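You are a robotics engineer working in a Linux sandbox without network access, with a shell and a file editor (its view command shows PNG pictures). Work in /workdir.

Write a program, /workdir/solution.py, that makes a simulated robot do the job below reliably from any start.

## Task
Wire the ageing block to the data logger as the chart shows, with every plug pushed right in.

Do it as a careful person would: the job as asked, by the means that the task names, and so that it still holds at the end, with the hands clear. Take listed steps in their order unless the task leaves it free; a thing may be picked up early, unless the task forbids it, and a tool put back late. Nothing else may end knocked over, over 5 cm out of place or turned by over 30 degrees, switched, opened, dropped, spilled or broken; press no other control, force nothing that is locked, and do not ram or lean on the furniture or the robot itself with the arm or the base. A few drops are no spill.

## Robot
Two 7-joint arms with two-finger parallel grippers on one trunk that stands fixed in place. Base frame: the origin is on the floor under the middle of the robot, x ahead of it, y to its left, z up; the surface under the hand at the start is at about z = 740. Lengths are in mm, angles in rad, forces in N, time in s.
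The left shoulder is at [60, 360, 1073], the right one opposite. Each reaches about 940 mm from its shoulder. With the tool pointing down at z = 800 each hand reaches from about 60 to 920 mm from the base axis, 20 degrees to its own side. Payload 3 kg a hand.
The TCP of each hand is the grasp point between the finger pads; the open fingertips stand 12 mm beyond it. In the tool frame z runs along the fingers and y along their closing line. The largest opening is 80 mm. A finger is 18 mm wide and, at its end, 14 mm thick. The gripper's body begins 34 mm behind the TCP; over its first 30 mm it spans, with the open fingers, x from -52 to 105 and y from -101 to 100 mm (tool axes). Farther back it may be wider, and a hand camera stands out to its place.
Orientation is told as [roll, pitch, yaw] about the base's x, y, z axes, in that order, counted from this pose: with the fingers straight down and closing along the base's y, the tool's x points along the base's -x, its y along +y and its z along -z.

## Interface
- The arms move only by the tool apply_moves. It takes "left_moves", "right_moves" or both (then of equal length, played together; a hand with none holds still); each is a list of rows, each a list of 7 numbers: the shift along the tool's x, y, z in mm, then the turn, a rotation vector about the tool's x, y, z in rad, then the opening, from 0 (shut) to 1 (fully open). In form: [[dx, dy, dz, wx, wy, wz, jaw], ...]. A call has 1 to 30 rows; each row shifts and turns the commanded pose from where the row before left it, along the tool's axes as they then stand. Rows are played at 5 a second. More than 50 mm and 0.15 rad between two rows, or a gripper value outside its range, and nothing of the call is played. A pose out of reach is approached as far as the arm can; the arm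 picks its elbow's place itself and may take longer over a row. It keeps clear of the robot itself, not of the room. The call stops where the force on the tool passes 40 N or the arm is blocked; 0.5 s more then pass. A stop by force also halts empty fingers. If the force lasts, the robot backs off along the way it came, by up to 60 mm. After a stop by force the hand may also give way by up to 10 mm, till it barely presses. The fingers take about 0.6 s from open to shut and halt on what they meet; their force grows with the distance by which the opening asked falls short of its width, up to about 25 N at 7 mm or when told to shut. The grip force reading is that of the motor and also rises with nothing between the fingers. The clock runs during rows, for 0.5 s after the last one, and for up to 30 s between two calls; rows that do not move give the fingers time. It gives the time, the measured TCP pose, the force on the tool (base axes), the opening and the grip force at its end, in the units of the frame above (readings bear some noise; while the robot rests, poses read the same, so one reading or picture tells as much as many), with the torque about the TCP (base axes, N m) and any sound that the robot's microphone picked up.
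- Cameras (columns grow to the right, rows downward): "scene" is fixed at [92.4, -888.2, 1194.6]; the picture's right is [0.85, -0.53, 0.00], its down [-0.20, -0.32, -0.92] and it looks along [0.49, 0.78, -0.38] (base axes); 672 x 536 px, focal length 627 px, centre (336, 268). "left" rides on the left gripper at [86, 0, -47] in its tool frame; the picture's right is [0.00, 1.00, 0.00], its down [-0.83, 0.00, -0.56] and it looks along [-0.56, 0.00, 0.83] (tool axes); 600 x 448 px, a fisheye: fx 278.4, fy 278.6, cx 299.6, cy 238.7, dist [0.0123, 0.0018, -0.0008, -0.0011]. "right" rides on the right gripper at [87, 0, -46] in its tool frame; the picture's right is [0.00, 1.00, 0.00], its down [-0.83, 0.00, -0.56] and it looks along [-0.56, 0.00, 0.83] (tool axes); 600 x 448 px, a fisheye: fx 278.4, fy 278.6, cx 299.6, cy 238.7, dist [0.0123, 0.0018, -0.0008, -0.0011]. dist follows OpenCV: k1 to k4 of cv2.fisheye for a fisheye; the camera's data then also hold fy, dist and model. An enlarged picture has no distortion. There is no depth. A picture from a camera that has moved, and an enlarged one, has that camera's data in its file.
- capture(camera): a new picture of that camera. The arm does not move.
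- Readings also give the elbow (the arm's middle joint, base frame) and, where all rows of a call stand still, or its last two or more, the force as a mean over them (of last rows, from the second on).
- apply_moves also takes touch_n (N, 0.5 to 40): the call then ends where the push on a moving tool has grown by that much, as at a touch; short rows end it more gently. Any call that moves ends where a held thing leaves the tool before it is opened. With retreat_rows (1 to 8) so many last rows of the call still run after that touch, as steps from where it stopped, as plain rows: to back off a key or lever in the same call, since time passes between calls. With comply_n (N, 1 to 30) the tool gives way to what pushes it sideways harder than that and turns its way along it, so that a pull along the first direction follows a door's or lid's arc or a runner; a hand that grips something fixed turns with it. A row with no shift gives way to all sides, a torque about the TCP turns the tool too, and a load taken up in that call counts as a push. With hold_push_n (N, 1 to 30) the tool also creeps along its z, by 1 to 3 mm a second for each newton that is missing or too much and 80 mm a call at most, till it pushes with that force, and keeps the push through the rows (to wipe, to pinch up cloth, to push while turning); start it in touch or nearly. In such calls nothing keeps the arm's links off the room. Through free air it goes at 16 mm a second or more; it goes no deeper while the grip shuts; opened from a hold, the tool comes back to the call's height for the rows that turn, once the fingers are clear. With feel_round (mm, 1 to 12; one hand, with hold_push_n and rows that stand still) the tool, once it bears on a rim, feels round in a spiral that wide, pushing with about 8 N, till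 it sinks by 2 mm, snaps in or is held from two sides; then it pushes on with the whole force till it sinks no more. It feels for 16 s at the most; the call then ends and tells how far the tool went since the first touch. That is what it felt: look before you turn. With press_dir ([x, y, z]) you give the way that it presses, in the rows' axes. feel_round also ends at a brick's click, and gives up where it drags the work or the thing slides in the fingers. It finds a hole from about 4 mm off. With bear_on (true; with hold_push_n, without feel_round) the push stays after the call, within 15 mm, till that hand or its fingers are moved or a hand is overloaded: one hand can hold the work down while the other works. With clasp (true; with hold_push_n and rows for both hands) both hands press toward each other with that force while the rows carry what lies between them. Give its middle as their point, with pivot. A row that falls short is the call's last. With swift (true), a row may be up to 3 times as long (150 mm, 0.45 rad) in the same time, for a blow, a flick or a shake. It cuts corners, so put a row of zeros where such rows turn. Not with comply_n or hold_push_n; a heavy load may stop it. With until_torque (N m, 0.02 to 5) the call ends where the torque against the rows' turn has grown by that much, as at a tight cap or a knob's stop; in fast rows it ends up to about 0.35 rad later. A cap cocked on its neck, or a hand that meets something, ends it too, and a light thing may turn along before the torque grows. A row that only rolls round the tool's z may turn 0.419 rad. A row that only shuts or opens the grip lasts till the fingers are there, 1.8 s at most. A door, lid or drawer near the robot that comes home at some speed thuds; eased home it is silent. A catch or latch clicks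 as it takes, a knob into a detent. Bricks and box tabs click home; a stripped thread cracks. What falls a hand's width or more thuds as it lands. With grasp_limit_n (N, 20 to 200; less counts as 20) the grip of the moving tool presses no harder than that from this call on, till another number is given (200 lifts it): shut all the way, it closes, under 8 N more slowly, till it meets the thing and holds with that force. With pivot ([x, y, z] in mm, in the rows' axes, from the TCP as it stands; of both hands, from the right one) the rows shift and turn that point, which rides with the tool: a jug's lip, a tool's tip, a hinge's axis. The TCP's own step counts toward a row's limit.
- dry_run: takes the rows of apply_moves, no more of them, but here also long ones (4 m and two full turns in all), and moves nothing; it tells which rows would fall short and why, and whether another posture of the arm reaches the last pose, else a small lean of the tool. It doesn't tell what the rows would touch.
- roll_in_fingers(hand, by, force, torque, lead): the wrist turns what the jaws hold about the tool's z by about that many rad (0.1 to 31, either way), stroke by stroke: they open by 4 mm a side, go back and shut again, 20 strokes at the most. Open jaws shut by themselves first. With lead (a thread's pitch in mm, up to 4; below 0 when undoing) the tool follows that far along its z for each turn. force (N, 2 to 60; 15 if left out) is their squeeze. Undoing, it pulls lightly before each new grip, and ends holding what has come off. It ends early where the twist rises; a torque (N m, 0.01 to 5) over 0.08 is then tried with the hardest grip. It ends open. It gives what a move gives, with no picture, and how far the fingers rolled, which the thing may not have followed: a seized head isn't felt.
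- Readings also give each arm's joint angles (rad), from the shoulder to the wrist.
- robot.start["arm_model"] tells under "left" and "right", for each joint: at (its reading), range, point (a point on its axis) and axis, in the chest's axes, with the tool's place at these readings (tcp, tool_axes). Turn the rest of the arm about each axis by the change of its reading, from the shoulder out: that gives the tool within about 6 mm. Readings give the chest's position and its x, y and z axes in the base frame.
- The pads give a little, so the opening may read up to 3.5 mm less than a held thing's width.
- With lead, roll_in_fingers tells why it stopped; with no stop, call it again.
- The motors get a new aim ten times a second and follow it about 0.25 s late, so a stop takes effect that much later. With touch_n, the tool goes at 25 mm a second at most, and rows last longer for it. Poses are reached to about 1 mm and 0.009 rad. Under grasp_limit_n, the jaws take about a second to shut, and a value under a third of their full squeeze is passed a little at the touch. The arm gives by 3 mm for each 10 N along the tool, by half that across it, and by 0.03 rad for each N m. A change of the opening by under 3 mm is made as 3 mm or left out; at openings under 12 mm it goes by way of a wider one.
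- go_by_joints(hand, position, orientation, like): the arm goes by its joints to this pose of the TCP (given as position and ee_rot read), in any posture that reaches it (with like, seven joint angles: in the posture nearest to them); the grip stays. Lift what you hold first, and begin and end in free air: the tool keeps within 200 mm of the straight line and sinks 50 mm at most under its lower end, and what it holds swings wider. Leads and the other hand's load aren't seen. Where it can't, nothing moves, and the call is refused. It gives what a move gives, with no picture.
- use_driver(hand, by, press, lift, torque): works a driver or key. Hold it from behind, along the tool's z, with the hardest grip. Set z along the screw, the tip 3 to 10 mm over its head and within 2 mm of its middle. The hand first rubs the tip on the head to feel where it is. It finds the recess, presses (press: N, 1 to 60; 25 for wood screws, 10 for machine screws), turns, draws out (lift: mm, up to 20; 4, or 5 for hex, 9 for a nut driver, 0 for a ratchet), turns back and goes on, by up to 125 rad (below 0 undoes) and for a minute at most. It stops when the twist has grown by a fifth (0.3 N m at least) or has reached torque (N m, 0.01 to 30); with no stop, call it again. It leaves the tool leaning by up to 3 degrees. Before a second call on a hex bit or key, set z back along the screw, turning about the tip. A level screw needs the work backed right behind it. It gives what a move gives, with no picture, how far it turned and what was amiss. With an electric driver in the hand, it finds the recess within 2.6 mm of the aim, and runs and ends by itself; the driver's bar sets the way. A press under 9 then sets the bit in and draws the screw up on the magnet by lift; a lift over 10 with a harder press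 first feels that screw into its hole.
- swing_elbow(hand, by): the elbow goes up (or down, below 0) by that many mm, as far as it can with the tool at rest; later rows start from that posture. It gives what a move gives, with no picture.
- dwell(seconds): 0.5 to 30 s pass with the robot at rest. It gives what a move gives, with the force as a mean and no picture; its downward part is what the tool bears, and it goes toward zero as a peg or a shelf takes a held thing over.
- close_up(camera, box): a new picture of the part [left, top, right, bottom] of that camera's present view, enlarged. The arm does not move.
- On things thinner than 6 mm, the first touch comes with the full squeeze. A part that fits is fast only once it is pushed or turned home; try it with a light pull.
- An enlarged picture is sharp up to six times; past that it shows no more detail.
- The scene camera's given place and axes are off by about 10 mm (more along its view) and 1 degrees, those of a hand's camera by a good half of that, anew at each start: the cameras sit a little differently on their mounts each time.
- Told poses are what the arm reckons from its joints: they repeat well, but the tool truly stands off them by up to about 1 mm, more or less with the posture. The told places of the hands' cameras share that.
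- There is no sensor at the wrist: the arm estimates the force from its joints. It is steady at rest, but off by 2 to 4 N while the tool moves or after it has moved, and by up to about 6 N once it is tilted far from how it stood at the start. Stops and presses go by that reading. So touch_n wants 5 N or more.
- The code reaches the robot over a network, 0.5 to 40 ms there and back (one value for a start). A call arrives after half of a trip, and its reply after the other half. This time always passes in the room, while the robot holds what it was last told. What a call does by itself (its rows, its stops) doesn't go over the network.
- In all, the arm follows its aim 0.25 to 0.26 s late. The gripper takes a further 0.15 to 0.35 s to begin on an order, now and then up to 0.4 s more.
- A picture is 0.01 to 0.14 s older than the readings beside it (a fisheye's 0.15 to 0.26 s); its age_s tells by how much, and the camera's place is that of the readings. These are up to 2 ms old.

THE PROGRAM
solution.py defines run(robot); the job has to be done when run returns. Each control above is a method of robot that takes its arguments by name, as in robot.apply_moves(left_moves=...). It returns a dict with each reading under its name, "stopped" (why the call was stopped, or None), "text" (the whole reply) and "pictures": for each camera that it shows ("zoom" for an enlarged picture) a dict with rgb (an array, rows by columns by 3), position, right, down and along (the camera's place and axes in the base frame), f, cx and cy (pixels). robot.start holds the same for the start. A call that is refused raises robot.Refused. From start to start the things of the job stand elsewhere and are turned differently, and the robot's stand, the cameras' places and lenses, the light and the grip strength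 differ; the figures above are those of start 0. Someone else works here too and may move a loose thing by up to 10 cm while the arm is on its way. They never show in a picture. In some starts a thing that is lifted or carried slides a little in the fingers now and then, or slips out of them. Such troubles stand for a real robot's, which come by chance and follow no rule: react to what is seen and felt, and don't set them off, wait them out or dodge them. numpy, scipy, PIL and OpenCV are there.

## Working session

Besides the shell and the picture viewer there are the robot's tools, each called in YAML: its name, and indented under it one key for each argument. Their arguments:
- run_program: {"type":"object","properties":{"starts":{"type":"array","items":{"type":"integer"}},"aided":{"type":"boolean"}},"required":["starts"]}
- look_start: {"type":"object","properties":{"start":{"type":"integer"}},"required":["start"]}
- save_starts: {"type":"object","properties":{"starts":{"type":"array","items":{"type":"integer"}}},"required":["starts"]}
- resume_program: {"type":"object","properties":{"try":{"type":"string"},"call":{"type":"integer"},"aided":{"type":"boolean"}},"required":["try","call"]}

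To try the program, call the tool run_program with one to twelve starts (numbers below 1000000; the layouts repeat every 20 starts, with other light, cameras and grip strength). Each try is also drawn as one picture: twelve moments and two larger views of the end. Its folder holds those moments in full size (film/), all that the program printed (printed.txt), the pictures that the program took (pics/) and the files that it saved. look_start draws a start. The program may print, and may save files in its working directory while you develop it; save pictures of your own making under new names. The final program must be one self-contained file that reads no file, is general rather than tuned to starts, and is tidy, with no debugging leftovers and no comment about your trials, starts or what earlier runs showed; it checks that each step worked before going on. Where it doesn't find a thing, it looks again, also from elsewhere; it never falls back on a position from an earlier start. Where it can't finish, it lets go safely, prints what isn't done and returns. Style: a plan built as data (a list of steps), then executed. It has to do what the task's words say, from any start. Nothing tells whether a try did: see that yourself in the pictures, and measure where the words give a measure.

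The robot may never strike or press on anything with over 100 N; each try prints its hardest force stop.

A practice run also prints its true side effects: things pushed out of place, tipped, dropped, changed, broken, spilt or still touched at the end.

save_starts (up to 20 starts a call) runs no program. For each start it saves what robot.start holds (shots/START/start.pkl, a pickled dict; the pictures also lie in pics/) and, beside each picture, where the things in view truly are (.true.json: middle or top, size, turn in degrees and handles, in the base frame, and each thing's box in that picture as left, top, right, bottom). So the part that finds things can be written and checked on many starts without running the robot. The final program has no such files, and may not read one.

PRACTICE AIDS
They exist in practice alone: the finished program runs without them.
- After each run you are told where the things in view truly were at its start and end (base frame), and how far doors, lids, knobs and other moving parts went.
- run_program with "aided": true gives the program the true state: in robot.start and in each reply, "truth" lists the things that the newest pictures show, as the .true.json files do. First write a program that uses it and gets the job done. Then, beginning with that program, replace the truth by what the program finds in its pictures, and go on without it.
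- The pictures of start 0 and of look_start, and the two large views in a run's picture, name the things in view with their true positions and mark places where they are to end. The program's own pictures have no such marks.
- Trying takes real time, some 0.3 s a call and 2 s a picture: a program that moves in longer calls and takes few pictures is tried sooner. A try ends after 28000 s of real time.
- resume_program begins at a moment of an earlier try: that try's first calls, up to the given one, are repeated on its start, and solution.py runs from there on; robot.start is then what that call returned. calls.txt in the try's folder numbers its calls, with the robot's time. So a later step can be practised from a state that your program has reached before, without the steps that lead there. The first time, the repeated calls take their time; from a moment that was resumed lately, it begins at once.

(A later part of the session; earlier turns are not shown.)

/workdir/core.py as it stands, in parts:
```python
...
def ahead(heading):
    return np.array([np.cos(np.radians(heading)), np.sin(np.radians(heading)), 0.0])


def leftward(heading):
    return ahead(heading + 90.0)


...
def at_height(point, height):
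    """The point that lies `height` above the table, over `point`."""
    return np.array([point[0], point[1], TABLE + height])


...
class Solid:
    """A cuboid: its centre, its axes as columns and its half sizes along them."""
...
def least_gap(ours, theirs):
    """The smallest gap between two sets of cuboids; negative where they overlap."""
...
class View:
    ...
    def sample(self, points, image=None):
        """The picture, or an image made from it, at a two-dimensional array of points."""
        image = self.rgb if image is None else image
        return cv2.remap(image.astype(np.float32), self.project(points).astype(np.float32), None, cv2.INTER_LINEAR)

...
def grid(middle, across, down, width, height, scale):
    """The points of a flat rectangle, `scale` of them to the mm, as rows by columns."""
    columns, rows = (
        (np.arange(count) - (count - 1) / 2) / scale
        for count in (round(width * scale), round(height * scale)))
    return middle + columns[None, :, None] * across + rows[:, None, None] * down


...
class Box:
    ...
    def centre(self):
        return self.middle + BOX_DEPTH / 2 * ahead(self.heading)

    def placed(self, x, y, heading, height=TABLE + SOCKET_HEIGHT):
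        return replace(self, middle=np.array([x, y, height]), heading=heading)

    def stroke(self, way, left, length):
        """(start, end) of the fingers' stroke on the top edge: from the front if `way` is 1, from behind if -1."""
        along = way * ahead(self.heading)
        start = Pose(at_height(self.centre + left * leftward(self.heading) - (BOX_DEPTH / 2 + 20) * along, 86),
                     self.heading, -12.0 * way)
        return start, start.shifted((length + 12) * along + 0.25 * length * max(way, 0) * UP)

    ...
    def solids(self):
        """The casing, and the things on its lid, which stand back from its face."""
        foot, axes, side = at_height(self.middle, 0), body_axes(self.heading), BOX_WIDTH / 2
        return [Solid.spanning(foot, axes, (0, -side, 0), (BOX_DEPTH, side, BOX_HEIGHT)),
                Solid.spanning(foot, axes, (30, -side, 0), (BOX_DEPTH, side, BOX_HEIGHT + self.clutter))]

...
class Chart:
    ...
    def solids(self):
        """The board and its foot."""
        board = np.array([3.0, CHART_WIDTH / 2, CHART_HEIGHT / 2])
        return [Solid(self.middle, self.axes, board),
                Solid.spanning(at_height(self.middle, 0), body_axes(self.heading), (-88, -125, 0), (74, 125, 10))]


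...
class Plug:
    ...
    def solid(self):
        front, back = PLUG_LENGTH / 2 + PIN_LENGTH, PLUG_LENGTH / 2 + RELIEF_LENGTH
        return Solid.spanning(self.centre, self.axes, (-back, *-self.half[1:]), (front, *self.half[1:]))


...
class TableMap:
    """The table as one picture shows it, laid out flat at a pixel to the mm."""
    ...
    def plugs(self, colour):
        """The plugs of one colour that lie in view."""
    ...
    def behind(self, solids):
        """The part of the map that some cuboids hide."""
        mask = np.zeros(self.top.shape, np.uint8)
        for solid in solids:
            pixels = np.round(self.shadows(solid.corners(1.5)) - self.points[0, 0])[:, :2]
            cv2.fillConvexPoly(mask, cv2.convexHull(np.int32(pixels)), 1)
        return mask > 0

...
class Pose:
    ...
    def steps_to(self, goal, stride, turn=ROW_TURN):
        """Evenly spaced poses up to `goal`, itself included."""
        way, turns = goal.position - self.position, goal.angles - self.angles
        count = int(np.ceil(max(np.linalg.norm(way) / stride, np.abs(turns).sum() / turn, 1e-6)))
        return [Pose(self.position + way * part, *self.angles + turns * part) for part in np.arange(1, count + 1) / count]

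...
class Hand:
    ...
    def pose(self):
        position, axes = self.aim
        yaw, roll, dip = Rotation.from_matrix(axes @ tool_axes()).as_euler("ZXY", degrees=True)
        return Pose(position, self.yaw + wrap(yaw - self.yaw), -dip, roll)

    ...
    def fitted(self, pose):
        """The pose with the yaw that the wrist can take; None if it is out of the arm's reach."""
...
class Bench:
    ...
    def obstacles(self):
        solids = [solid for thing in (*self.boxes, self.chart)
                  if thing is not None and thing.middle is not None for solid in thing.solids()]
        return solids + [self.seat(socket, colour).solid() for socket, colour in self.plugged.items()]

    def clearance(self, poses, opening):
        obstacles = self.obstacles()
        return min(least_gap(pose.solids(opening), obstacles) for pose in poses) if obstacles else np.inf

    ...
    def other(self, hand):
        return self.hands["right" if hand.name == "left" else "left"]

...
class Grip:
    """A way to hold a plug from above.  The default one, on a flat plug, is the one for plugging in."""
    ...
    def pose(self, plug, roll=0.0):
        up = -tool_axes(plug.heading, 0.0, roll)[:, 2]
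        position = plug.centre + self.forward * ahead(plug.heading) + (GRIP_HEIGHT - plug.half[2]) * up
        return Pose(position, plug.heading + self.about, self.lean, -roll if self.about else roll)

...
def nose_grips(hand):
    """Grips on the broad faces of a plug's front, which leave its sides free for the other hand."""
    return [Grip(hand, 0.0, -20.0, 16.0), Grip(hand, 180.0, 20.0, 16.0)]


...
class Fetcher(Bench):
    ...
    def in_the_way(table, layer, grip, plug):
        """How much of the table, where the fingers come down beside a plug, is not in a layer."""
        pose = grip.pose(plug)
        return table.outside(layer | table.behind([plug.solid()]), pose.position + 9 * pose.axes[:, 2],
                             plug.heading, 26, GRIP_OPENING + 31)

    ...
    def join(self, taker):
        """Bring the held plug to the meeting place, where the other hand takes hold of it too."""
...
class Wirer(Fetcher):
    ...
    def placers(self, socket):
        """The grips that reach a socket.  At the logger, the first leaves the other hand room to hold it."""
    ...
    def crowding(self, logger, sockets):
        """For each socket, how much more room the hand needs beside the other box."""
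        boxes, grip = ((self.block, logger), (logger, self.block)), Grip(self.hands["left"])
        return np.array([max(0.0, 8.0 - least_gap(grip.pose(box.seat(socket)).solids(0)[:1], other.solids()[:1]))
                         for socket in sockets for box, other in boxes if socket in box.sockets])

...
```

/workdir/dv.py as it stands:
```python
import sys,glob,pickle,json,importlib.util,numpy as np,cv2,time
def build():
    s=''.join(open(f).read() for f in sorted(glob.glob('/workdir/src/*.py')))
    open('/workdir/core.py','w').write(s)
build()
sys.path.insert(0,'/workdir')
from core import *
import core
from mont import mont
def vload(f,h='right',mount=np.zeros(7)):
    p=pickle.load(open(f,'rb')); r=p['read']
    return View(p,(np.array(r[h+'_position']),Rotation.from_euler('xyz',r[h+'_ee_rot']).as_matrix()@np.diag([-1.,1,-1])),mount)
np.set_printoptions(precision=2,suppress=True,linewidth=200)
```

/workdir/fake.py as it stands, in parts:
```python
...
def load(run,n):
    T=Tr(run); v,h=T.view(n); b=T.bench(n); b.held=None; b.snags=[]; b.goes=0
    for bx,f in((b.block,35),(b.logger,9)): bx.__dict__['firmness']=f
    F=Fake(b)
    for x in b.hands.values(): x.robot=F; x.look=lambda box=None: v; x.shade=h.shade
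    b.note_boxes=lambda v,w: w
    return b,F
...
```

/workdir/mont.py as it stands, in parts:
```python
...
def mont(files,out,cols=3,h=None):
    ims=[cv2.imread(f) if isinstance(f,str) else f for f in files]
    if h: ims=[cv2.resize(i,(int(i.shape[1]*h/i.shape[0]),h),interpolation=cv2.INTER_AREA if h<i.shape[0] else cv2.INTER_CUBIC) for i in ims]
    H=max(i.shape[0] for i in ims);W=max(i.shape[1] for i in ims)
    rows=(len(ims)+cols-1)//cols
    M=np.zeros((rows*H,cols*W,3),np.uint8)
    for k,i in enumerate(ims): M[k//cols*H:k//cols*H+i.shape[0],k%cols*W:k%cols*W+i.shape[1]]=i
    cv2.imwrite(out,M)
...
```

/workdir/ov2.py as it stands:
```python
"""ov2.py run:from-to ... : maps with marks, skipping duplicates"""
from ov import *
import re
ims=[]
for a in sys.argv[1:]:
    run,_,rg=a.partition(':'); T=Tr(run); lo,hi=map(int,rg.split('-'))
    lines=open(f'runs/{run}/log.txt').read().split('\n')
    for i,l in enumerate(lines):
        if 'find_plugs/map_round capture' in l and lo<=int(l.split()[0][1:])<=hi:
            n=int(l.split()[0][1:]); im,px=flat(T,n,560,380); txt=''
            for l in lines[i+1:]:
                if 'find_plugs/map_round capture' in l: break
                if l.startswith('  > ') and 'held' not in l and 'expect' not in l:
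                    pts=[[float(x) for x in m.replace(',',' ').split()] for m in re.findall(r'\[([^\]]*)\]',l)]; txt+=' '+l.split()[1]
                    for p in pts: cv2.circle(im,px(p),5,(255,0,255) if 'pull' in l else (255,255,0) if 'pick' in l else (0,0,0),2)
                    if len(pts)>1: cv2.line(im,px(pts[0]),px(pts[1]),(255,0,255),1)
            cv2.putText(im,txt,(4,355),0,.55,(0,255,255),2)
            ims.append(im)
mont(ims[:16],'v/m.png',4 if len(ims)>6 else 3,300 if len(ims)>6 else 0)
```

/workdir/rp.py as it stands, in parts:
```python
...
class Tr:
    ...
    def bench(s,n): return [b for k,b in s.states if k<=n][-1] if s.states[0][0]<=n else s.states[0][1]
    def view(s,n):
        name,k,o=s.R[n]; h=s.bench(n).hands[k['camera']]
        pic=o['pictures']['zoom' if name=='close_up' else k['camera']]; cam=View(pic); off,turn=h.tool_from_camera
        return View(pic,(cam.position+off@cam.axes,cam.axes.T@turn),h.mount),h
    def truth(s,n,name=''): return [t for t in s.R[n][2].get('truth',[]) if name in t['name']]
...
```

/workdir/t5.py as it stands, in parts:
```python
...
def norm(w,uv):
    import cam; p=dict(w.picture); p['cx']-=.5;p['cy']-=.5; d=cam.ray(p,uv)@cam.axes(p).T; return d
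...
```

```bash
cd /workdir; cat > lgn <<'E'
#!/bin/bash
# lgn run fromcall tocall [width]
f=/workdir/runs/$1/log.txt; a=$(grep -n "^#$2 " $f | cut -d: -f1); b=$(grep -n "^#$3 " $f | cut -d: -f1); ./lg $1 $a ${b:-99999} ${4:-150} | grep -v ' dry every'
E
chmod +x lgn; ./lgn 034_start48 228 316 150; cat ov.py | head -40
```

```text
#228 fetch/pick l 17 [688.3,-3.3,840.9] [0,-20,26] F [0.3,0.2,0.7] w 29.2  
#229 fetch/pick capture left
#230 fetch/pick l 4 [689.1,-2.6,780.8] [0,-20,27] F [1.9,1.1,1.3] w 29.2  
#231 fetch/pick l 6 [689.3,-2.5,755.5] [0,-20,27] F [1.0,0.5,0.9] w 29.2  
#232 pick/set_opening l 5 [689.3,-2.4,755.4] [0,-20,27] F [1.0,0.6,0.9] w 21.6  
#233 connect/fetch capture left
  > held [-3.6  0.6  5.9] -23
  > offer A 1.0
#234 offer/carry l 15 [649.7,192.9,865.5] [0,-20,15] F [-1.1,-0.1,0.8] w 21.6  
#235 insert/offer capture left
  > held [-3.7  0.2  5.8] -23
#236 insert/offer l 14 [687.3,203.6,794.9] [0,-21,13] F [-0.1,0.7,1.3] w 21.6  
#237 offer/feel_for_hole l 2 [700.9,206.4,797.8] [1,-21,14] F [0.3,0.4,-1.1] w 21.4 it sank and bears again,or is held from two sides 
#238 offer/push_home l 3 [701.7,206.0,798.3] [1,-20,14] F [-29.4,2.6,8.2] w 21.4  
#239 offer/push_home l 3 [702.2,206.0,798.8] [1,-20,14] F [-9.3,3.3,10.9] w 21.4 FORCE43
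#240 insert/offer l 7 [673.7,199.7,797.7] [1,-20,14] F [0.4,0.8,1.9] w 21.4  
  > level
#241 join/carry l 13 [625.6,19.7,864.5] [0,-20,0] F [-0.2,0.3,0.9] w 21.4  
#242 level/join l 10 [625.1,26.1,947.8] [-47,-14,14] F [-2.3,0.4,3.2] w 21.4  
#243 level/join r 17 [658.7,-7.1,967.5] [47,14,15] F [-2.7,-0.9,0.2] w 43.9  
#244 level/join r 8 [647.4,15.3,943.5] [47,14,15] F [-0.8,-0.1,0.2] w 43.9  
#245 join/set_opening r 5 [647.6,17.3,945.6] [47,14,14] F [-0.8,2.0,6.0] w 15.0  
#246 part/set_opening r 5 [648.2,18.5,947.3] [48,15,13] F [-0.7,-1.7,0.3] w 43.5  
#247 join/part r 4 [674.8,-38.0,996.6] [47,14,14] F [0.7,0.0,0.5] w 43.5  
#248 join/part r 15 [373.8,-472.8,1017.6] [0,0,0] F [1.2,-0.8,-1.9] w 43.5  
#249 join/part l 6 [625.9,26.4,947.6] [0,-20,0] F [-0.5,0.2,1.5] w 21.4  
!! connect red A: the right hand did not get hold of the red plug in the other one
  > recover
#250 attempt/recover r 1 [372.7,-471.8,1017.8] [0,0,0] F [1.2,-2.2,-0.7] w 43.5  
#251 attempt/recover l 2 [605.3,26.1,947.2] [0,-20,0] F [0.2,0.4,1.2] w 21.4  
  > put_down (([695.5,  0.9,746.5]),27,'')
#252 put_down/carry l 10 [689.2,-2.1,864.2] [0,-20,27] F [1.2,0.2,1.5] w 21.4  
#253 put_down/lay_down l 6 [689.4,-2.2,782.3] [0,-20,27] F [0.7,0.3,1.5] w 21.4  
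#254 put_down/lay_down l 6 [689.5,-2.4,757.6] [0,-20,27] F [1.0,-0.1,1.5] w 21.4  
#255 lay_down/set_opening l 5 [689.5,-2.4,757.6] [0,-20,28] F [1.1,0.0,1.6] w 30.6  
#256 put_down/lay_down l 3 [689.9,-1.5,807.2] [0,-20,27] F [0.8,0.2,0.1] w 30.6  
#257 relocate/park l 16 [370.1,470.0,1020.8] [0,0,0] F [0.0,-1.3,0.5] w 30.6  
#258 recover/relocate r 15 [644.0,-94.9,890.5] [0,-38,-1] F [0.0,1.6,-0.1] w 43.5  
#259 recover/relocate capture right
#260 manages/park r 13 [370.3,-470.2,1019.4] [0,-1,0] F [0.2,1.0,-2.8] w 43.5  
#262 find_plugs/map_round l 16 [645.5,0.5,991.1] [0,2,0] F [0.0,-1.0,1.2] w 80.0  
#263 find_plugs/map_round capture left
#264 manages/park l 14 [370.9,469.8,1019.0] [0,0,0] F [1.3,-1.4,1.0] w 80.0  
#266 draw_out/map_round r 16 [644.7,-1.6,970.8] [0,15,0] F [1.0,1.2,-3.1] w 79.6  
#267 draw_out/map_round capture right
  > pull left (([662.2,-30.6,753.5]),40,0) (([662.2,-30.6,766. ]),40,0) (([624.7,-16.8,766. ]),40,0)
#268 manages/park r 14 [369.4,-469.8,1020.6] [0,0,0] F [-0.7,1.4,-1.3] w 79.6  
#270 draw_out/pull l 16 [661.7,-31.0,837.7] [0,0,40] F [0.6,-0.3,1.5] w 16.1  
#271 draw_out/pull l 6 [662.4,-30.1,772.6] [0,0,40] F [0.8,0.3,2.1] w 16.1  
#272 draw_out/pull l 4 [662.2,-30.5,753.1] [0,0,40] F [0.2,-0.7,1.5] w 16.1  
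#273 pull/set_opening l 5 [662.2,-30.5,753.0] [0,0,40] F [0.3,-0.8,1.4] w 0.0  
#274 pull/lay_down l 2 [662.5,-29.4,781.4] [0,0,40] F [0.7,-0.6,-0.5] w 0.0  
#275 pull/lay_down l 5 [662.4,-31.4,757.4] [0,0,40] F [0.1,-0.4,0.9] w 0.0  
#276 lay_down/set_opening l 5 [661.9,-30.4,757.2] [0,0,40] F [0.1,-0.2,0.7] w 9.9  
#277 pull/lay_down l 3 [662.3,-30.5,807.2] [0,0,40] F [1.3,-0.4,0.6] w 9.9  
#278 manages/park l 16 [368.8,468.2,1021.1] [0,0,0] F [0.2,-1.3,0.5] w 9.9  
#280 find_plugs/map_round r 16 [687.3,-14.0,970.9] [0,15,0] F [-0.4,0.2,-2.6] w 79.6  
#281 find_plugs/map_round capture right
#283 draw_out/map_round r 3 [649.1,-1.5,972.0] [0,15,0] F [1.8,-1.2,-1.8] w 79.6  
#284 draw_out/map_round capture right
  > pull left (([658.9,-38.7,753.5]),46,0) (([658.9,-38.7,766. ]),46,0) (([591. ,-21.5,766. ]),46,0)
#285 manages/park r 14 [369.8,-470.0,1020.0] [0,0,0] F [0.2,-1.2,-1.1] w 79.6  
#287 draw_out/pull l 16 [658.8,-38.0,838.3] [0,0,46] F [0.9,0.5,1.8] w 16.1  
#288 draw_out/pull l 6 [658.8,-39.1,773.6] [0,0,46] F [0.8,-0.5,0.8] w 16.1  
#289 draw_out/pull l 5 [660.5,-38.9,756.9] [0,0,46] F [2.6,0.2,3.2] w 16.1 TOUCH5
#290 pull/set_opening l 5 [659.4,-39.2,756.7] [0,0,46] F [3.7,0.0,3.4] w 0.0  
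#291 pull/lay_down l 2 [658.4,-38.8,781.3] [0,0,46] F [0.0,-0.6,0.8] w 0.0  
#292 pull/lay_down l 5 [660.0,-38.9,756.9] [0,0,46] F [0.1,-0.7,2.0] w 0.0  
#293 lay_down/set_opening l 5 [659.7,-38.9,756.4] [0,0,46] F [-0.1,-0.8,1.9] w 9.9  
#294 pull/lay_down l 3 [659.7,-39.1,807.2] [0,0,46] F [0.4,0.6,0.7] w 9.9  
#295 manages/park l 16 [371.0,470.9,1019.7] [0,0,0] F [1.4,-1.0,0.4] w 9.9  
#297 find_plugs/map_round r 16 [665.8,-20.8,973.7] [0,14,0] F [-1.0,-0.2,-2.9] w 79.6  
#298 find_plugs/map_round capture right
#300 draw_out/map_round r 3 [652.8,-4.9,973.5] [0,14,0] F [-0.6,-1.3,-1.0] w 79.6  
#301 draw_out/map_round capture right
  > pull left (([670.4,-33.5,755.5]),41,20) (([670.4,-33.5,766. ]),41,20) (([604.2,-10.8,766. ]),41,20)
#302 manages/park r 14 [370.3,-470.2,1020.6] [0,0,0] F [0.4,-0.3,-3.4] w 79.6  
#304 draw_out/pull l 16 [670.8,-32.8,840.2] [0,-20,41] F [1.1,0.4,1.7] w 16.1  
#305 draw_out/pull l 6 [670.3,-33.4,775.3] [0,-20,41] F [0.8,0.1,1.7] w 16.1  
#306 draw_out/pull l 4 [670.4,-33.2,754.9] [0,-20,41] F [0.9,0.5,2.5] w 16.1  
#307 pull/set_opening l 5 [670.4,-33.1,754.8] [0,-20,41] F [1.0,0.5,2.3] w 0.0  
#308 pull/lay_down l 2 [670.3,-33.6,781.9] [0,-20,41] F [1.1,0.5,0.5] w 0.0  
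#309 pull/lay_down l 5 [670.2,-34.0,757.1] [0,-20,41] F [0.6,1.0,2.4] w 0.0  
#310 lay_down/set_opening l 5 [670.3,-33.6,757.0] [0,-20,41] F [0.6,1.2,2.3] w 8.7  
#311 pull/lay_down l 3 [670.4,-33.2,806.5] [0,-20,41] F [0.6,-0.1,-0.2] w 8.7  
#312 manages/park l 16 [370.2,468.7,1016.7] [0,0,0] F [7.2,-8.4,-5.0] w 9.9  
#314 find_plugs/map_round r 16 [667.6,-18.2,971.4] [0,15,0] F [-0.2,-2.0,-0.7] w 79.6  
#315 find_plugs/map_round capture right
#316 manages/park r 14 [371.1,-470.5,1019.0] [0,0,0] F [-0.4,-0.5,-0.9] w 79.6  
"""ov.py run [n...]: rectified overhead maps (x up, y left) of find_plugs pictures"""
from rp import *
def flat(T,n,W=620,H=400):
    v,h=T.view(n); b=T.bench(n)
    c=at_height((b.forecourt[0]+20,v.position[1]),3)
    P=grid(c,np.array([0,-1,0]),np.array([-1,0,0]),W,H,1)
    im=gam(np.uint8(np.clip(v.sample(P)*v.shows(P)[...,None],0,255))[...,::-1].copy())
    cv2.putText(im,f'{T.run[4:]} #{n} y0={c[1]:.0f} x0={c[0]:.0f}',(4,H-6),0,.55,(0,0,255),2)
    return im,lambda p:(int(W/2-(p[1]-c[1])),int(H/2-(p[0]-c[0])))
if __name__=='__main__':
    ims=[]
    for a in sys.argv[1:]:
        run,_,ns=a.partition(':'); T=Tr(run)
        lines=open(f'runs/{run}/log.txt').read().split('\n')
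        N=[int(x) for x in ns.split(',')] if ns else [int(l.split()[0][1:]) for l in lines if 'find_plugs/map_round capture' in l]
        for n in N:
            im,px=flat(T,n)
            i=next(i for i,l in enumerate(lines) if l.startswith(f'#{n} '))
            for l in lines[i+1:]:
                if 'map_round capture' in l: break
                if l.startswith('  > ') and 'held' not in l:
                    import re
                    pts=[[float(x) for x in m.split(',')] for m in re.findall(r'\[([^\]]*)\]',l)]
                    for p in pts: cv2.circle(im,px(p),4,(255,0,255) if 'pull' in l else (255,255,0),1)
                    if len(pts)>1: cv2.line(im,px(pts[0]),px(pts[1]),(255,0,255),1)
            ims.append(im)
    mont(ims,'v/m.png',3)
```

```bash
cd /workdir; python - <<'E'
import re,glob
for d in sorted(glob.glob('runs/034*')):
    L=open(d+'/log.txt').read().split('\n'); o=''
    for i,l in enumerate(L):
        if l.startswith("== ('connect"): o+=' '+''.join(x[:3] for x in re.findall(r"'(\w+)'",l)[1:])+':' 
        if 'pull/set_opening' in l:
            w=float(l.split(' w ')[1].split()[0]); o+='0' if w<1 else 'c' if w<4.5 else 'W'
    print(d[9:],re.sub(r' \w+:(?= |$)','',o))
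E
grep -n "^== (" runs/034_start49/log.txt | head -4;  grep -n "^== checkpoint" runs/034_start49/log.txt | head -12 | cut -d' ' -f3,5 | tr '\n' ';'; python ov2.py 034_start49:30-260
```

```text
start40  greC:c red2:c redA:c bla3:c yelB:c
start41  gre4:cc red2:cc redA:c blu5:c0cc redA:0
start42  red2:c yelB:c yel1:c blaE:ccccc00
start43  bluD:c blu5:c red2:c redA:c
start44  greC:c red2:cc redA:c blu5:c bla3:c blaE:c
start45 
start46  bluD:c blu5:c blaE:cc
start47  greC:cc gre4:cc yel1:ccccc bluD:0ccc blu5:cccc0ccccc00ccc red2:c redA:cccc bla3:cccccc blaE:ccc bla3:c
start48  red2:c redA:000
start49  greC:cccccccc blu5:cccccccccccccccccc redA:c yel1:ccccccccccccccccccc
start50  greC:cc gre4:cccccc redA:ccc yelB:cccccc
start51  greC:ccccccc gre4:ccccccccccccccc yelB:c bluD:c blu5:cccccccccccccccccccccccc blaE:cc0ccc blu5:cccccccccccccccccccccc00 blu5:0ccccccccccccccc yelB:c
2:== ('calibrate', 'left') t 0.0
15:== ('calibrate', 'right') t 23.2
28:== ('study_chart',) t 50.5
32:== ('survey_leads',) t 53.4
4 35;5 192;6 233;7 265;8 610;9 628;10 662;11 680;12 698;13 717;14 1107;15 1117;
```

View /workdir/v/m.png

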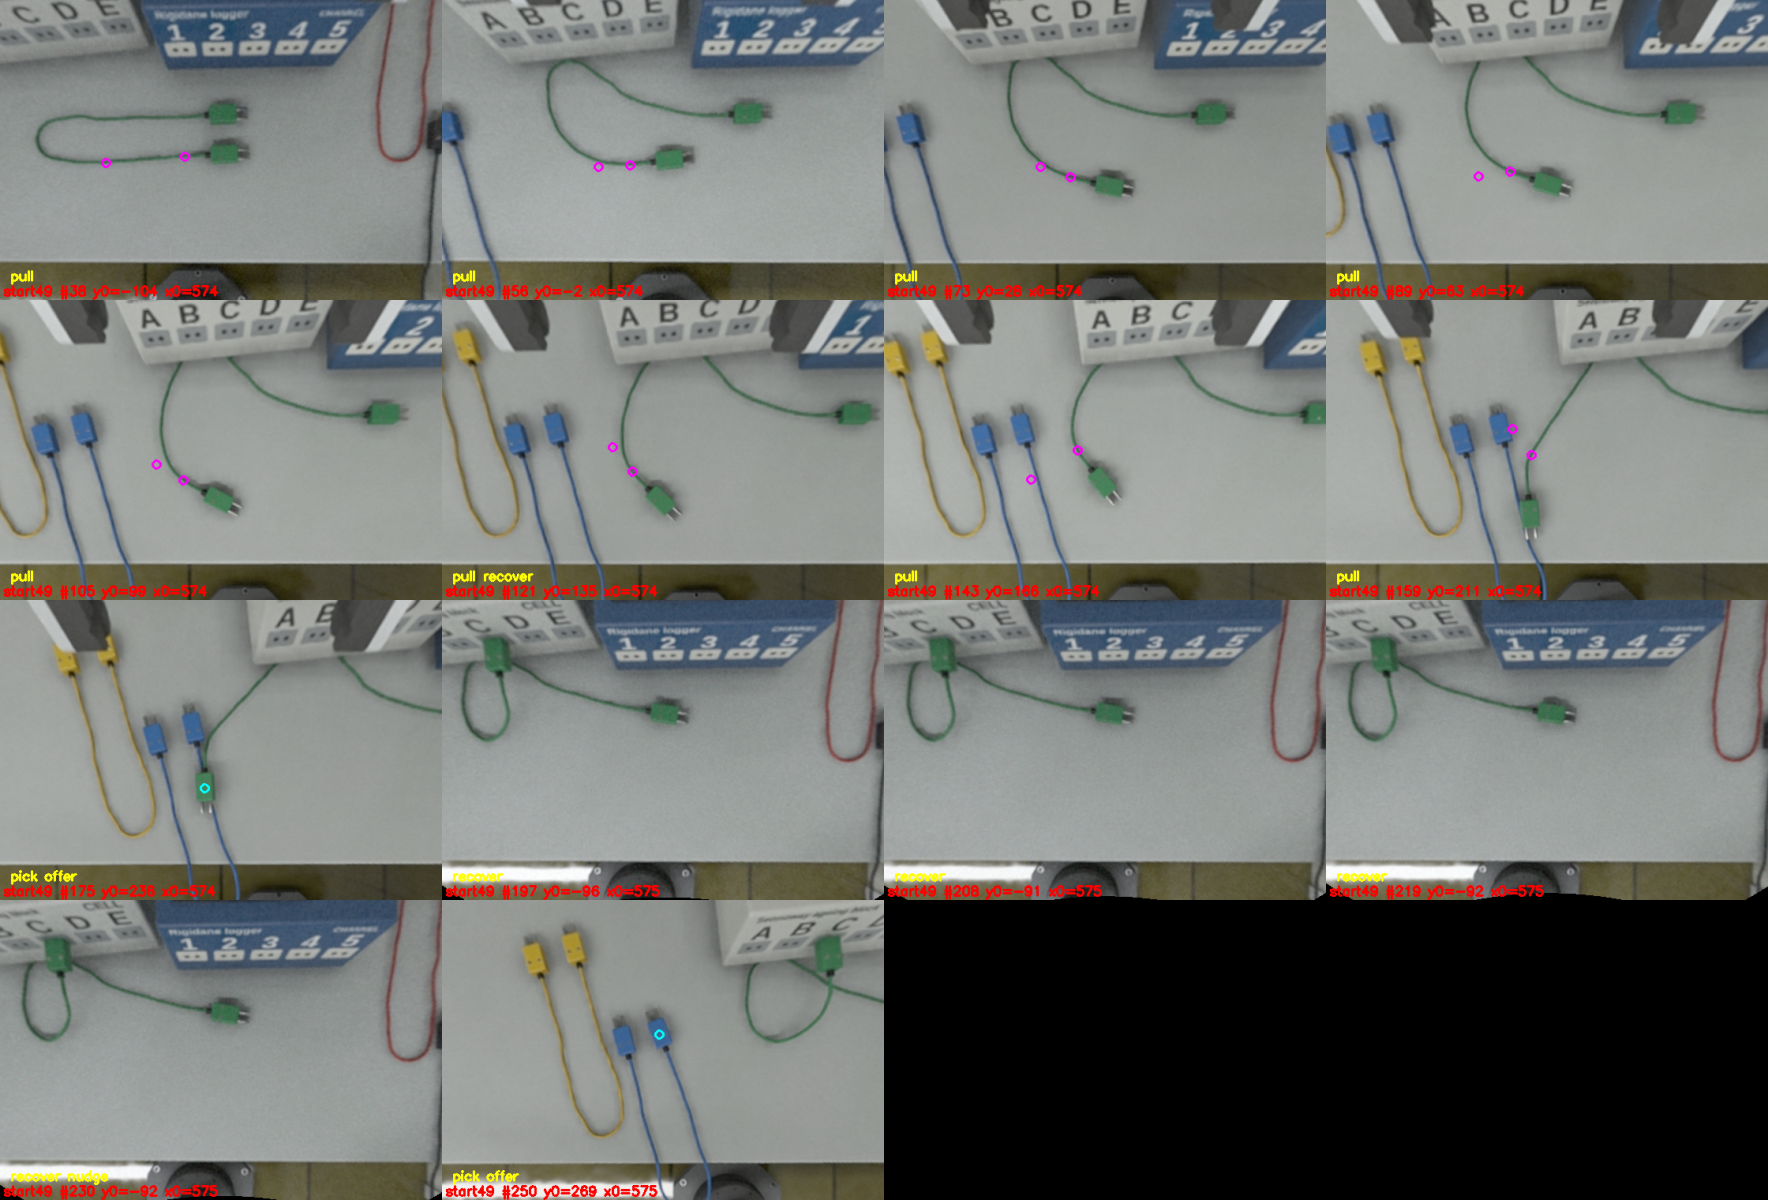

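```bash
cd /workdir; cat > t31.py <<'E'
"""why no pick: t31.py run colour socket n..."""
from rp import *
def fingers(v):
    position,axes=v.tool
    return [Solid(position + axes @ [0, side * (40 + 14), -14], axes, np.array([11, 15, 26])) for side in (-1, 1)]
def why(run,col,sock,lo,hi,mx=8):
    T=Tr(run); L=open(f'runs/{run}/log.txt').read().split('\n'); c=0
    for i,l in enumerate(L):
        if 'find_plugs/map_round capture' in l and lo<=(n:=int(l.split()[0][1:]))<=hi and c<mx:
            c+=1; v,h=T.view(n); b=T.bench(n)
            t=T.truth(n,'data logger')
            if t: hd=t[0]['yaw']+90; b.logger=b.logger.placed(*(np.array(t[0]['centre'])-60*ahead(hd))[:2],hd)
            t=TableMap(v,h.shade,b.obstacles()+fingers(v),380)
            for p in t.plugs(col):
                o=f'#{n} {p.centre[:2].round()} h{p.heading:.0f} {"SIDE"*p.on_side}'
                for pl in b.placers(sock):
                    for g in nose_grips(b.other(pl.hand)) if p.on_side else [pl]:
                        o+=f' | {g.hand.name[0]} low {b.in_the_way(t,t.low,g,p)} emp {b.in_the_way(t,t.empty,g,p)} fit {bool(g.on(p)):d} clr {b.clearance([g.pose(p)],29):.0f}'
                print(o)
            nxt=next((j for j in range(i+1,len(L)) if L[j].startswith('  > ') or L[j].startswith('!!')),i)
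            for x in L[i:nxt]:
                if ' dry ' in x and 'every row' not in x: print('     ',x[:150]); break
if __name__=='__main__': why(*sys.argv[1:4],*map(int,sys.argv[4:]))
E
python t31.py 034_start49 green C 30 180;  python t31.py 034_start49 blue 5 265 600; python t31.py 034_start49 yellow 1 717 1100
```

```text
#38 [ 618. -107.] h-88  | l low 56 emp 28 fit 1 clr -45 | r low 56 emp 28 fit 0 clr -45
#38 [ 568. -109.] h-89  | l low 124 emp 84 fit 1 clr 4 | r low 124 emp 84 fit 0 clr 4
#56 [ 619. -108.] h-87  | l low 0 emp 4 fit 1 clr -46 | r low 0 emp 4 fit 0 clr -46
#56 [561. -10.] h-83  | l low 96 emp 76 fit 1 clr 38 | r low 96 emp 76 fit 0 clr 38
#73 [ 618. -104.] h-89  | l low 4 emp 0 fit 1 clr -46 | r low 4 emp 0 fit 0 clr -46
#73 [528.  23.] h-102  | l low 188 emp 160 fit 1 clr 52 | r low 188 emp 160 fit 0 clr 52
#89 [ 619. -104.] h-88  | l low 12 emp 0 fit 1 clr -46 | r low 12 emp 0 fit 0 clr -46
#89 [530.  61.] h-107  | l low 152 emp 140 fit 1 clr 45 | r low 152 emp 140 fit 0 clr 45
#105 [ 618. -104.] h-89  | l low 36 emp 28 fit 1 clr -45 | r low 36 emp 28 fit 0 clr -45
#105 [510. 102.] h-117  | l low 188 emp 168 fit 1 clr 59 | r low 188 emp 168 fit 0 clr 59
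#121 [ 618. -103.] h-87  | l low 20 emp 0 fit 1 clr -45 | r low 20 emp 0 fit 0 clr -45
#121 [509. 139.] h-134  | l low 104 emp 104 fit 1 clr 62 | r low 104 emp 104 fit 1 clr 62
#143 [ 618. -102.] h-90  | l low 0 emp 0 fit 1 clr -47 | r low 0 emp 0 fit 0 clr -47
#143 [532. 170.] h-140  | l low 60 emp 68 fit 1 clr 39 | r low 60 emp 68 fit 0 clr 39
#159 [ 618. -102.] h-93  | l low 0 emp 0 fit 1 clr -50 | r low 0 emp 0 fit 0 clr -50
#159 [494. 232.] h-177  | l low 44 emp 36 fit 1 clr 41 | r low 44 emp 36 fit 0 clr 41
#268 [588. 315.] h48  | r low 28 emp 48 fit 0 clr 47
#284 [560. 285.] h53  | r low 80 emp 76 fit 1 clr 48
#300 [536. 254.] h55  | r low 84 emp 80 fit 1 clr 60
#316 [551. 221.] h61  | r low 52 emp 56 fit 1 clr 43
#332 [529. 188.] h57  | r low 76 emp 84 fit 1 clr 49
#348 [589. 151.] h57  | r low 48 emp 44 fit 1 clr -4
#371 [545.  99.] h49  | r low 88 emp 88 fit 1 clr 35
#387 [535.  65.] h48  | r low 64 emp 68 fit 1 clr 60
#720 [672. 412.] h48  | l low 36 emp 40 fit 1 clr 95 | r low 36 emp 40 fit 0 clr 95
#736 [643. 384.] h45  | l low 40 emp 44 fit 1 clr 72 | r low 40 emp 44 fit 0 clr 72
#752 [613. 356.] h47  | l low 40 emp 48 fit 1 clr 57 | r low 40 emp 48 fit 0 clr 57
#768 [584. 329.] h49  | l low 52 emp 60 fit 1 clr 52 | r low 52 emp 60 fit 0 clr 52
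#784 [556. 300.] h47  | l low 36 emp 40 fit 1 clr 44 | r low 36 emp 40 fit 1 clr 44
#800 [528. 273.] h48  | l low 52 emp 52 fit 1 clr 47 | r low 52 emp 52 fit 1 clr 47
#822 [579. 229.] h50  | l low 8 emp 4 fit 1 clr 1 | r low 8 emp 4 fit 1 clr 1
#838 [541. 218.] h47  | l low 80 emp 76 fit 1 clr 29 | r low 80 emp 76 fit 1 clr 29
```

```bash
cd /workdir; cat > t32.py <<'E'
from t31 import *
ims=[];im2=[]
for run,n,col,k in(('49',73,'green',1),('49',105,'green',1),('49',300,'blue',0),('49',752,'yellow',0),('51',None,'green',0),('51',None,'blue',0),('47',None,'blue',0),('47',None,'black',0)):
    run='034_start'+run; T=Tr(run)
    if n is None:
        L=open(f'runs/{run}/log.txt').read().split('\n'); sock=dict(green='4',blue='5',black='E')[col]
        i=next(i for i,l in enumerate(L) if l.startswith(f"== ('connect', '{col}', '{sock}')"))
        n=[int(l.split()[0][1:]) for l in L[i:] if 'find_plugs/map_round capture' in l][2]
    v,h=T.view(n); b=T.bench(n); t=TableMap(v,h.shade,b.obstacles()+fingers(v),380)
    p=min(t.plugs(col),key=lambda p:np.linalg.norm((p.centre-v.position)[:2]-[100,0])) if k==0 else t.plugs(col)[k]
    P=grid(at_height(p.centre,3),-leftward(p.heading),-ahead(p.heading),80,80,2.7)
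    im=np.uint8(np.clip(v.sample(P,t.shades)*190,0,255))[...,::-1].copy(); ims.append(im)
    m=im.copy(); own=t.at(t.behind([p.solid()]),P)>0
    m[(t.at(t.empty,P)==0)&~own]=(255,0,255); m[(t.at(t.low,P)==0)&~own]=(0,0,255)
    cv2.rectangle(m,(int(108-30*2.7),int(108+4*2.7-13*2.7)),(int(108+30*2.7),int(108+4*2.7+13*2.7)),(0,255,255))
    im2.append(m); g=Grip(b.hands['left']); print(run,n,p.centre,p.on_side,b.in_the_way(t,t.low,g,p),b.in_the_way(t,t.empty,g,p),b.clearance([g.pose(p)],29),v.position)
mont(ims+im2,'v/m.png',8)
E
python t32.py
```

```text
034_start49 73 [527.65  22.83 746.5 ] False 188 160 52.189968301524424 [ 496.03   28.06 1045.04]
034_start49 105 [510.38 101.86 746.5 ] False 188 168 59.22864073533699 [ 477.73   99.08 1045.25]
034_start49 300 [536.15 254.25 746.5 ] False 84 80 60.385399473369574 [ 476.33  253.8  1044.45]
034_start49 752 [613.04 356.39 746.5 ] False 40 48 57.367652963760285 [ 556.26  353.98 1045.56]
034_start51 220 [ 621.73 -145.48  746.5 ] False 36 24 39.13455427530347 [ 522.67  -63.67 1038.8 ]
034_start51 717 [571.05 260.91 746.5 ] False 140 232 54.27286919715033 [ 521.22  256.32 1037.6 ]Traceback (most recent call last):
  File "/workdir/t32.py", line 10, in <module>
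    p=min(t.plugs(col),key=lambda p:np.linalg.norm((p.centre-v.position)[:2]-[100,0])) if k==0 else t.plugs(col)[k]
      ~~~^^^^^^^^^^^^^^^^^^^^^^^^^^^^^^^^^^^^^^^^^^^^^^^^^^^^^^^^^^^^^^^^^^^^^^^^^^^^^
ValueError: min() iterable argument is empty
```

View /workdir/v/m.png

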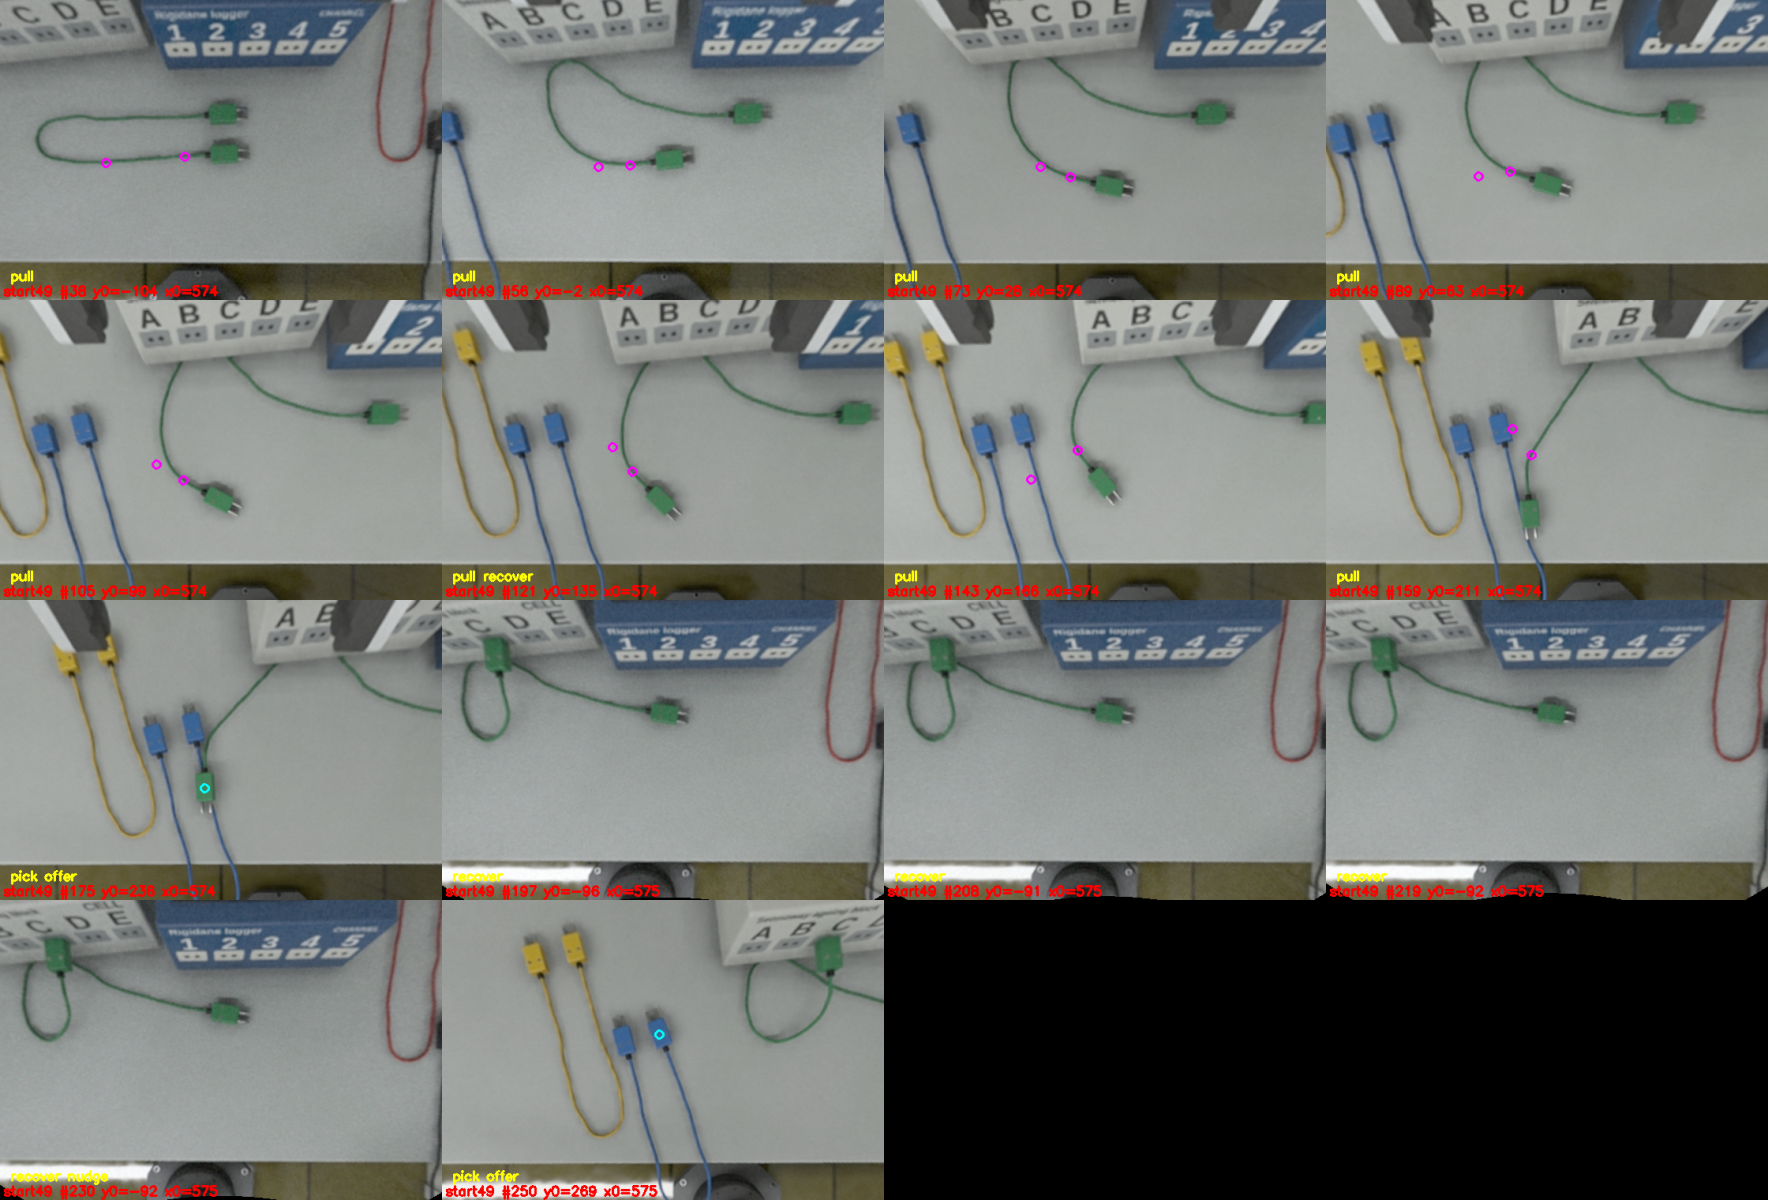

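```bash
cd /workdir; rm v/m.png; sed -i 's/    p=min(t.plugs/    if not t.plugs(col): continue\n    p=min(t.plugs/' t32.py; sed -i "s/mont(ims+im2,'v\/m.png',8)/mont(ims+im2,'v\/m.png',len(ims))/" t32.py; python t32.py | tail -2
```

```text
034_start51 717 [571.05 260.91 746.5 ] False 140 232 54.27286919715033 [ 521.22  256.32 1037.6 ]
034_start47 1093 [ 640.34 -531.59  746.5 ] False 32 12 269.1763734426894 [ 589.15 -533.18 1033.05]
```

View /workdir/v/m.png

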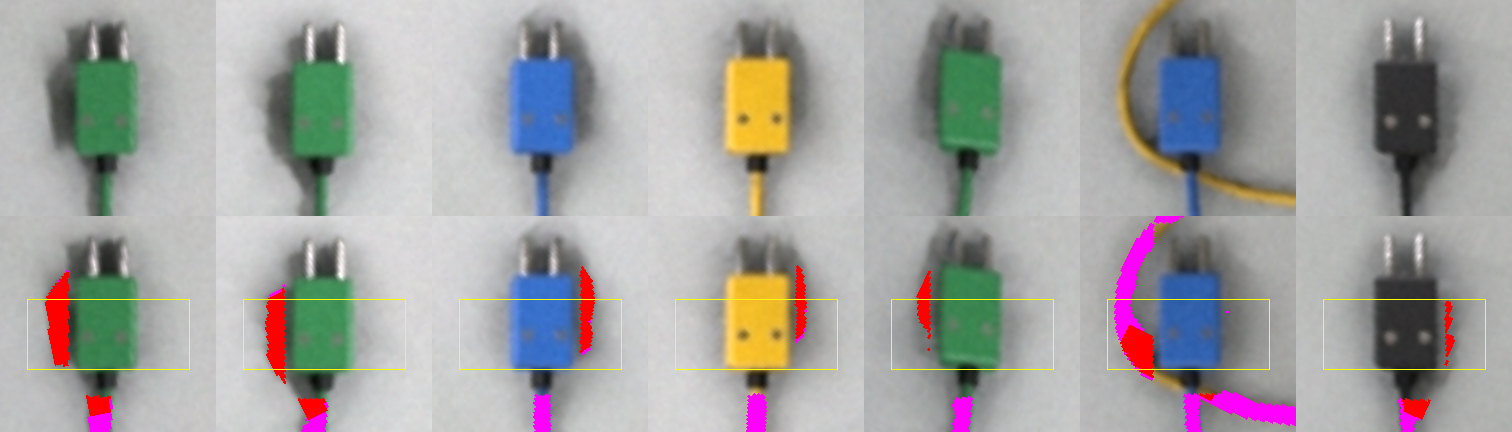

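```bash
cd /workdir; cat > t33.py <<'E'
from rp import *
def ex(run,k,sock):
    b=pickle.load(open(f'runs/{run}/state_{k}.pkl','rb'))[1]
    print(run,k,'block',b.block.middle[:2],round(b.block.heading),'logger',b.logger.middle[:2],round(b.logger.heading),'start',b.logger_start.middle[:2],round(b.logger_start.heading),'chart',b.chart.middle[:2],round(b.chart.heading))
    print('   crowd',b.crowding(b.logger,'12DE'),'gaps',[round(least_gap(b.logger.solids(),[s])) for s in b.block.solids()[:1]+b.chart.solids()],''.join(b.plugged))
    o=''
    for way,left in product((1,-1),range(-80,81,40)):
        s,e=b.logger.stroke(way,left,24)
        o+=f" {way}/{left}:{''.join(h.name[0] for h in b.hands.values() if h.fitted(s.at(165)) and h.fitted(e))}{b.clearance(s.at(165).steps_to(s,20),0):.0f}"
    print('  ',o)
ex('034_start46',16,'1'); ex('034_start48',7,'D'); ex('034_start51',7,'2'); ex('034_start49',19,'')
E
python t33.py; grep -n -m3 -B4 "arm stopped: it fell short" runs/034_start40/log.txt | cut -c1-170;  grep -n -m1 -B8 "arm stopped: it fell short" runs/034_start50/log.txt | cut -c1-170; grep -n -m1 -B4 "arm stopped: it fell short" runs/034_start51/log.txt | cut -c1-170
```

```text
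034_start46 16 block [669.82 140.81] 6 logger [ 756.14 -108.13] 16 start [723.51 -98.43] 4 chart [977.16  30.72] -6
   crowd [16.62  0.    0.    0.  ] gaps [35, 12, 2] C42AD53EB
    1/-80:6 1/-40:6 1/0:6 1/40:6 1/80:-3 -1/-80:-31 -1/-40:-29 -1/0:-22 -1/40:-8 -1/80:6
034_start48 7 block [751.14 136.19] 15 logger [771.48 -96.05] -2 start [ 727.69 -104.27] 2 chart [1058.14   29.65] 14
   crowd [ 6.45  0.    3.68 13.77] gaps [26, 110, 76] C4
    1/-80:6 1/-40:6 1/0:6 1/40:6 1/80:6 -1/-80:6 -1/-40:6 -1/0:6 -1/40:6 -1/80:-3
034_start51 7 block [711.07  98.06] -1 logger [ 788.02 -149.13] 7 start [ 768.91 -139.45] -2 chart [1108.33 -105.47] 8
   crowd [25.71  6.91  0.    0.  ] gaps [28, 147, 113] C4
    1/-80:6 1/-40:6 1/0:6 1/40:-3 1/80:-3 -1/-80:6 -1/-40:6 -1/0:6 -1/40:6 -1/80:6
034_start49 19 block [692.46  90.34] 6 logger [ 717.17 -139.27] 1 start [ 678.31 -137.38] 2 chart [934.63 -74.47] -2
   crowd [7.32 3.73 0.   0.  ] gaps [21, 36, 4] CD52A3EB1
    1/-80:r6 1/-40:r6 1/0:r6 1/40:r6 1/80:r5 -1/-80:r-17 -1/-40:r-15 -1/0:-13 -1/40:-11 -1/80:-9
446-#364 relocate/park l 8 [369.5, 469.4, 1018.9] [0, 0, 0] F [-1.8, 0.0, 0.6] w 30.1  
447-#365 recover/relocate r 11 [481.5, -197.3, 889.2] [0, -38, 4] F [1.9, 1.1, 0.3] w 27.2  
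448-#366 recover/relocate capture right
449-#367 manages/park r 9 [443.9, -287.5, 932.8] [0, -25, 2] F [1.3, 1.7, -0.3] w 27.2  ["right hand out of reach, approached as far as the arm can: row 4 (row 4: the arm
450:!! connect yellow B: the right arm stopped: it fell short
--
505-#410 unwind/change_posture go_by_joints [370.6, 469.0, 1020.1] [-2.264, 1.367, 2.087, 2.714, -1.021, 1.578, 0.501]
506-#411 recover/relocate r 11 [482.6, -197.5, 888.3] [-1, -38, 4] F [1.2, 0.6, -0.8] w 27.2  
507-#412 recover/relocate capture right
508-#413 manages/park r 9 [444.5, -287.9, 931.8] [0, -25, 3] F [1.7, 1.7, 1.0] w 27.2  ["right hand out of reach, approached as far as the arm can: row 4 (row 4: the arm 
509:!! connect yellow 1: the right arm stopped: it fell short
--
513-#416 recover/park r 6 [370.2, -470.2, 1020.4] [1, 0, 0] F [0.9, 3.9, -0.4] w 27.2  
514-#417 recover/relocate r 11 [481.2, -197.8, 889.5] [0, -38, 4] F [1.1, -0.4, 0.6] w 27.2  
515-#418 recover/relocate capture right
516-#419 manages/park r 9 [443.6, -288.4, 932.5] [0, -25, 3] F [2.4, 2.4, -0.1] w 27.2  ["right hand out of reach, approached as far as the arm can: row 4 (row 4: the arm
517:!! connect yellow 1: the right arm stopped: it fell short
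218-!! connect green 4: no green plug could be brought within reach
219-  > recover
220-#196 attempt/recover l 7 [379.2, 190.6, 904.8] [0, 0, -24] F [1.6, -1.4, -2.9] w 11.7  
221-#197 recover/park l 8 [370.4, 469.2, 1020.6] [0, 0, 0] F [2.5, -3.0, -0.8] w 11.7  
222-#198 attempt/recover r 1 [370.2, -469.3, 1021.0] [0, 0, 0] F [-0.6, -1.1, -0.1] w 80.1  
223-#199 recover/relocate r 11 [435.3, -178.1, 890.6] [0, -38, -2] F [0.0, -0.5, -0.8] w 80.1  
224-#200 recover/relocate capture right
225-#201 manages/park r 9 [427.2, -211.2, 905.4] [0, -33, -2] F [-0.5, 1.2, -0.1] w 80.1  ["right hand out of reach, approached as far as the arm can: row 2 (row 2: the a
226:!! connect green 4: the right arm stopped: it fell short
1885-#1655 pull/lay_down l 2 [631.2, 372.8, 781.4] [0, 0, 60] F [3.9, -24.1, 0.8] w 2.6  
1886-#1656 pull/lay_down l 5 [631.3, 373.4, 758.8] [-1, 0, 60] F [2.4, -28.7, 4.5] w 2.6  
1887-#1657 lay_down/set_opening l 5 [632.2, 366.8, 760.1] [-1, 0, 59] F [0.9, -0.9, 1.2] w 11.4  
1888-#1658 pull/lay_down l 3 [630.5, 388.8, 806.9] [0, 0, 62] F [-0.4, -3.0, 0.9] w 11.4  
1889:!! connect blue 5: the left arm stopped: it fell short
```

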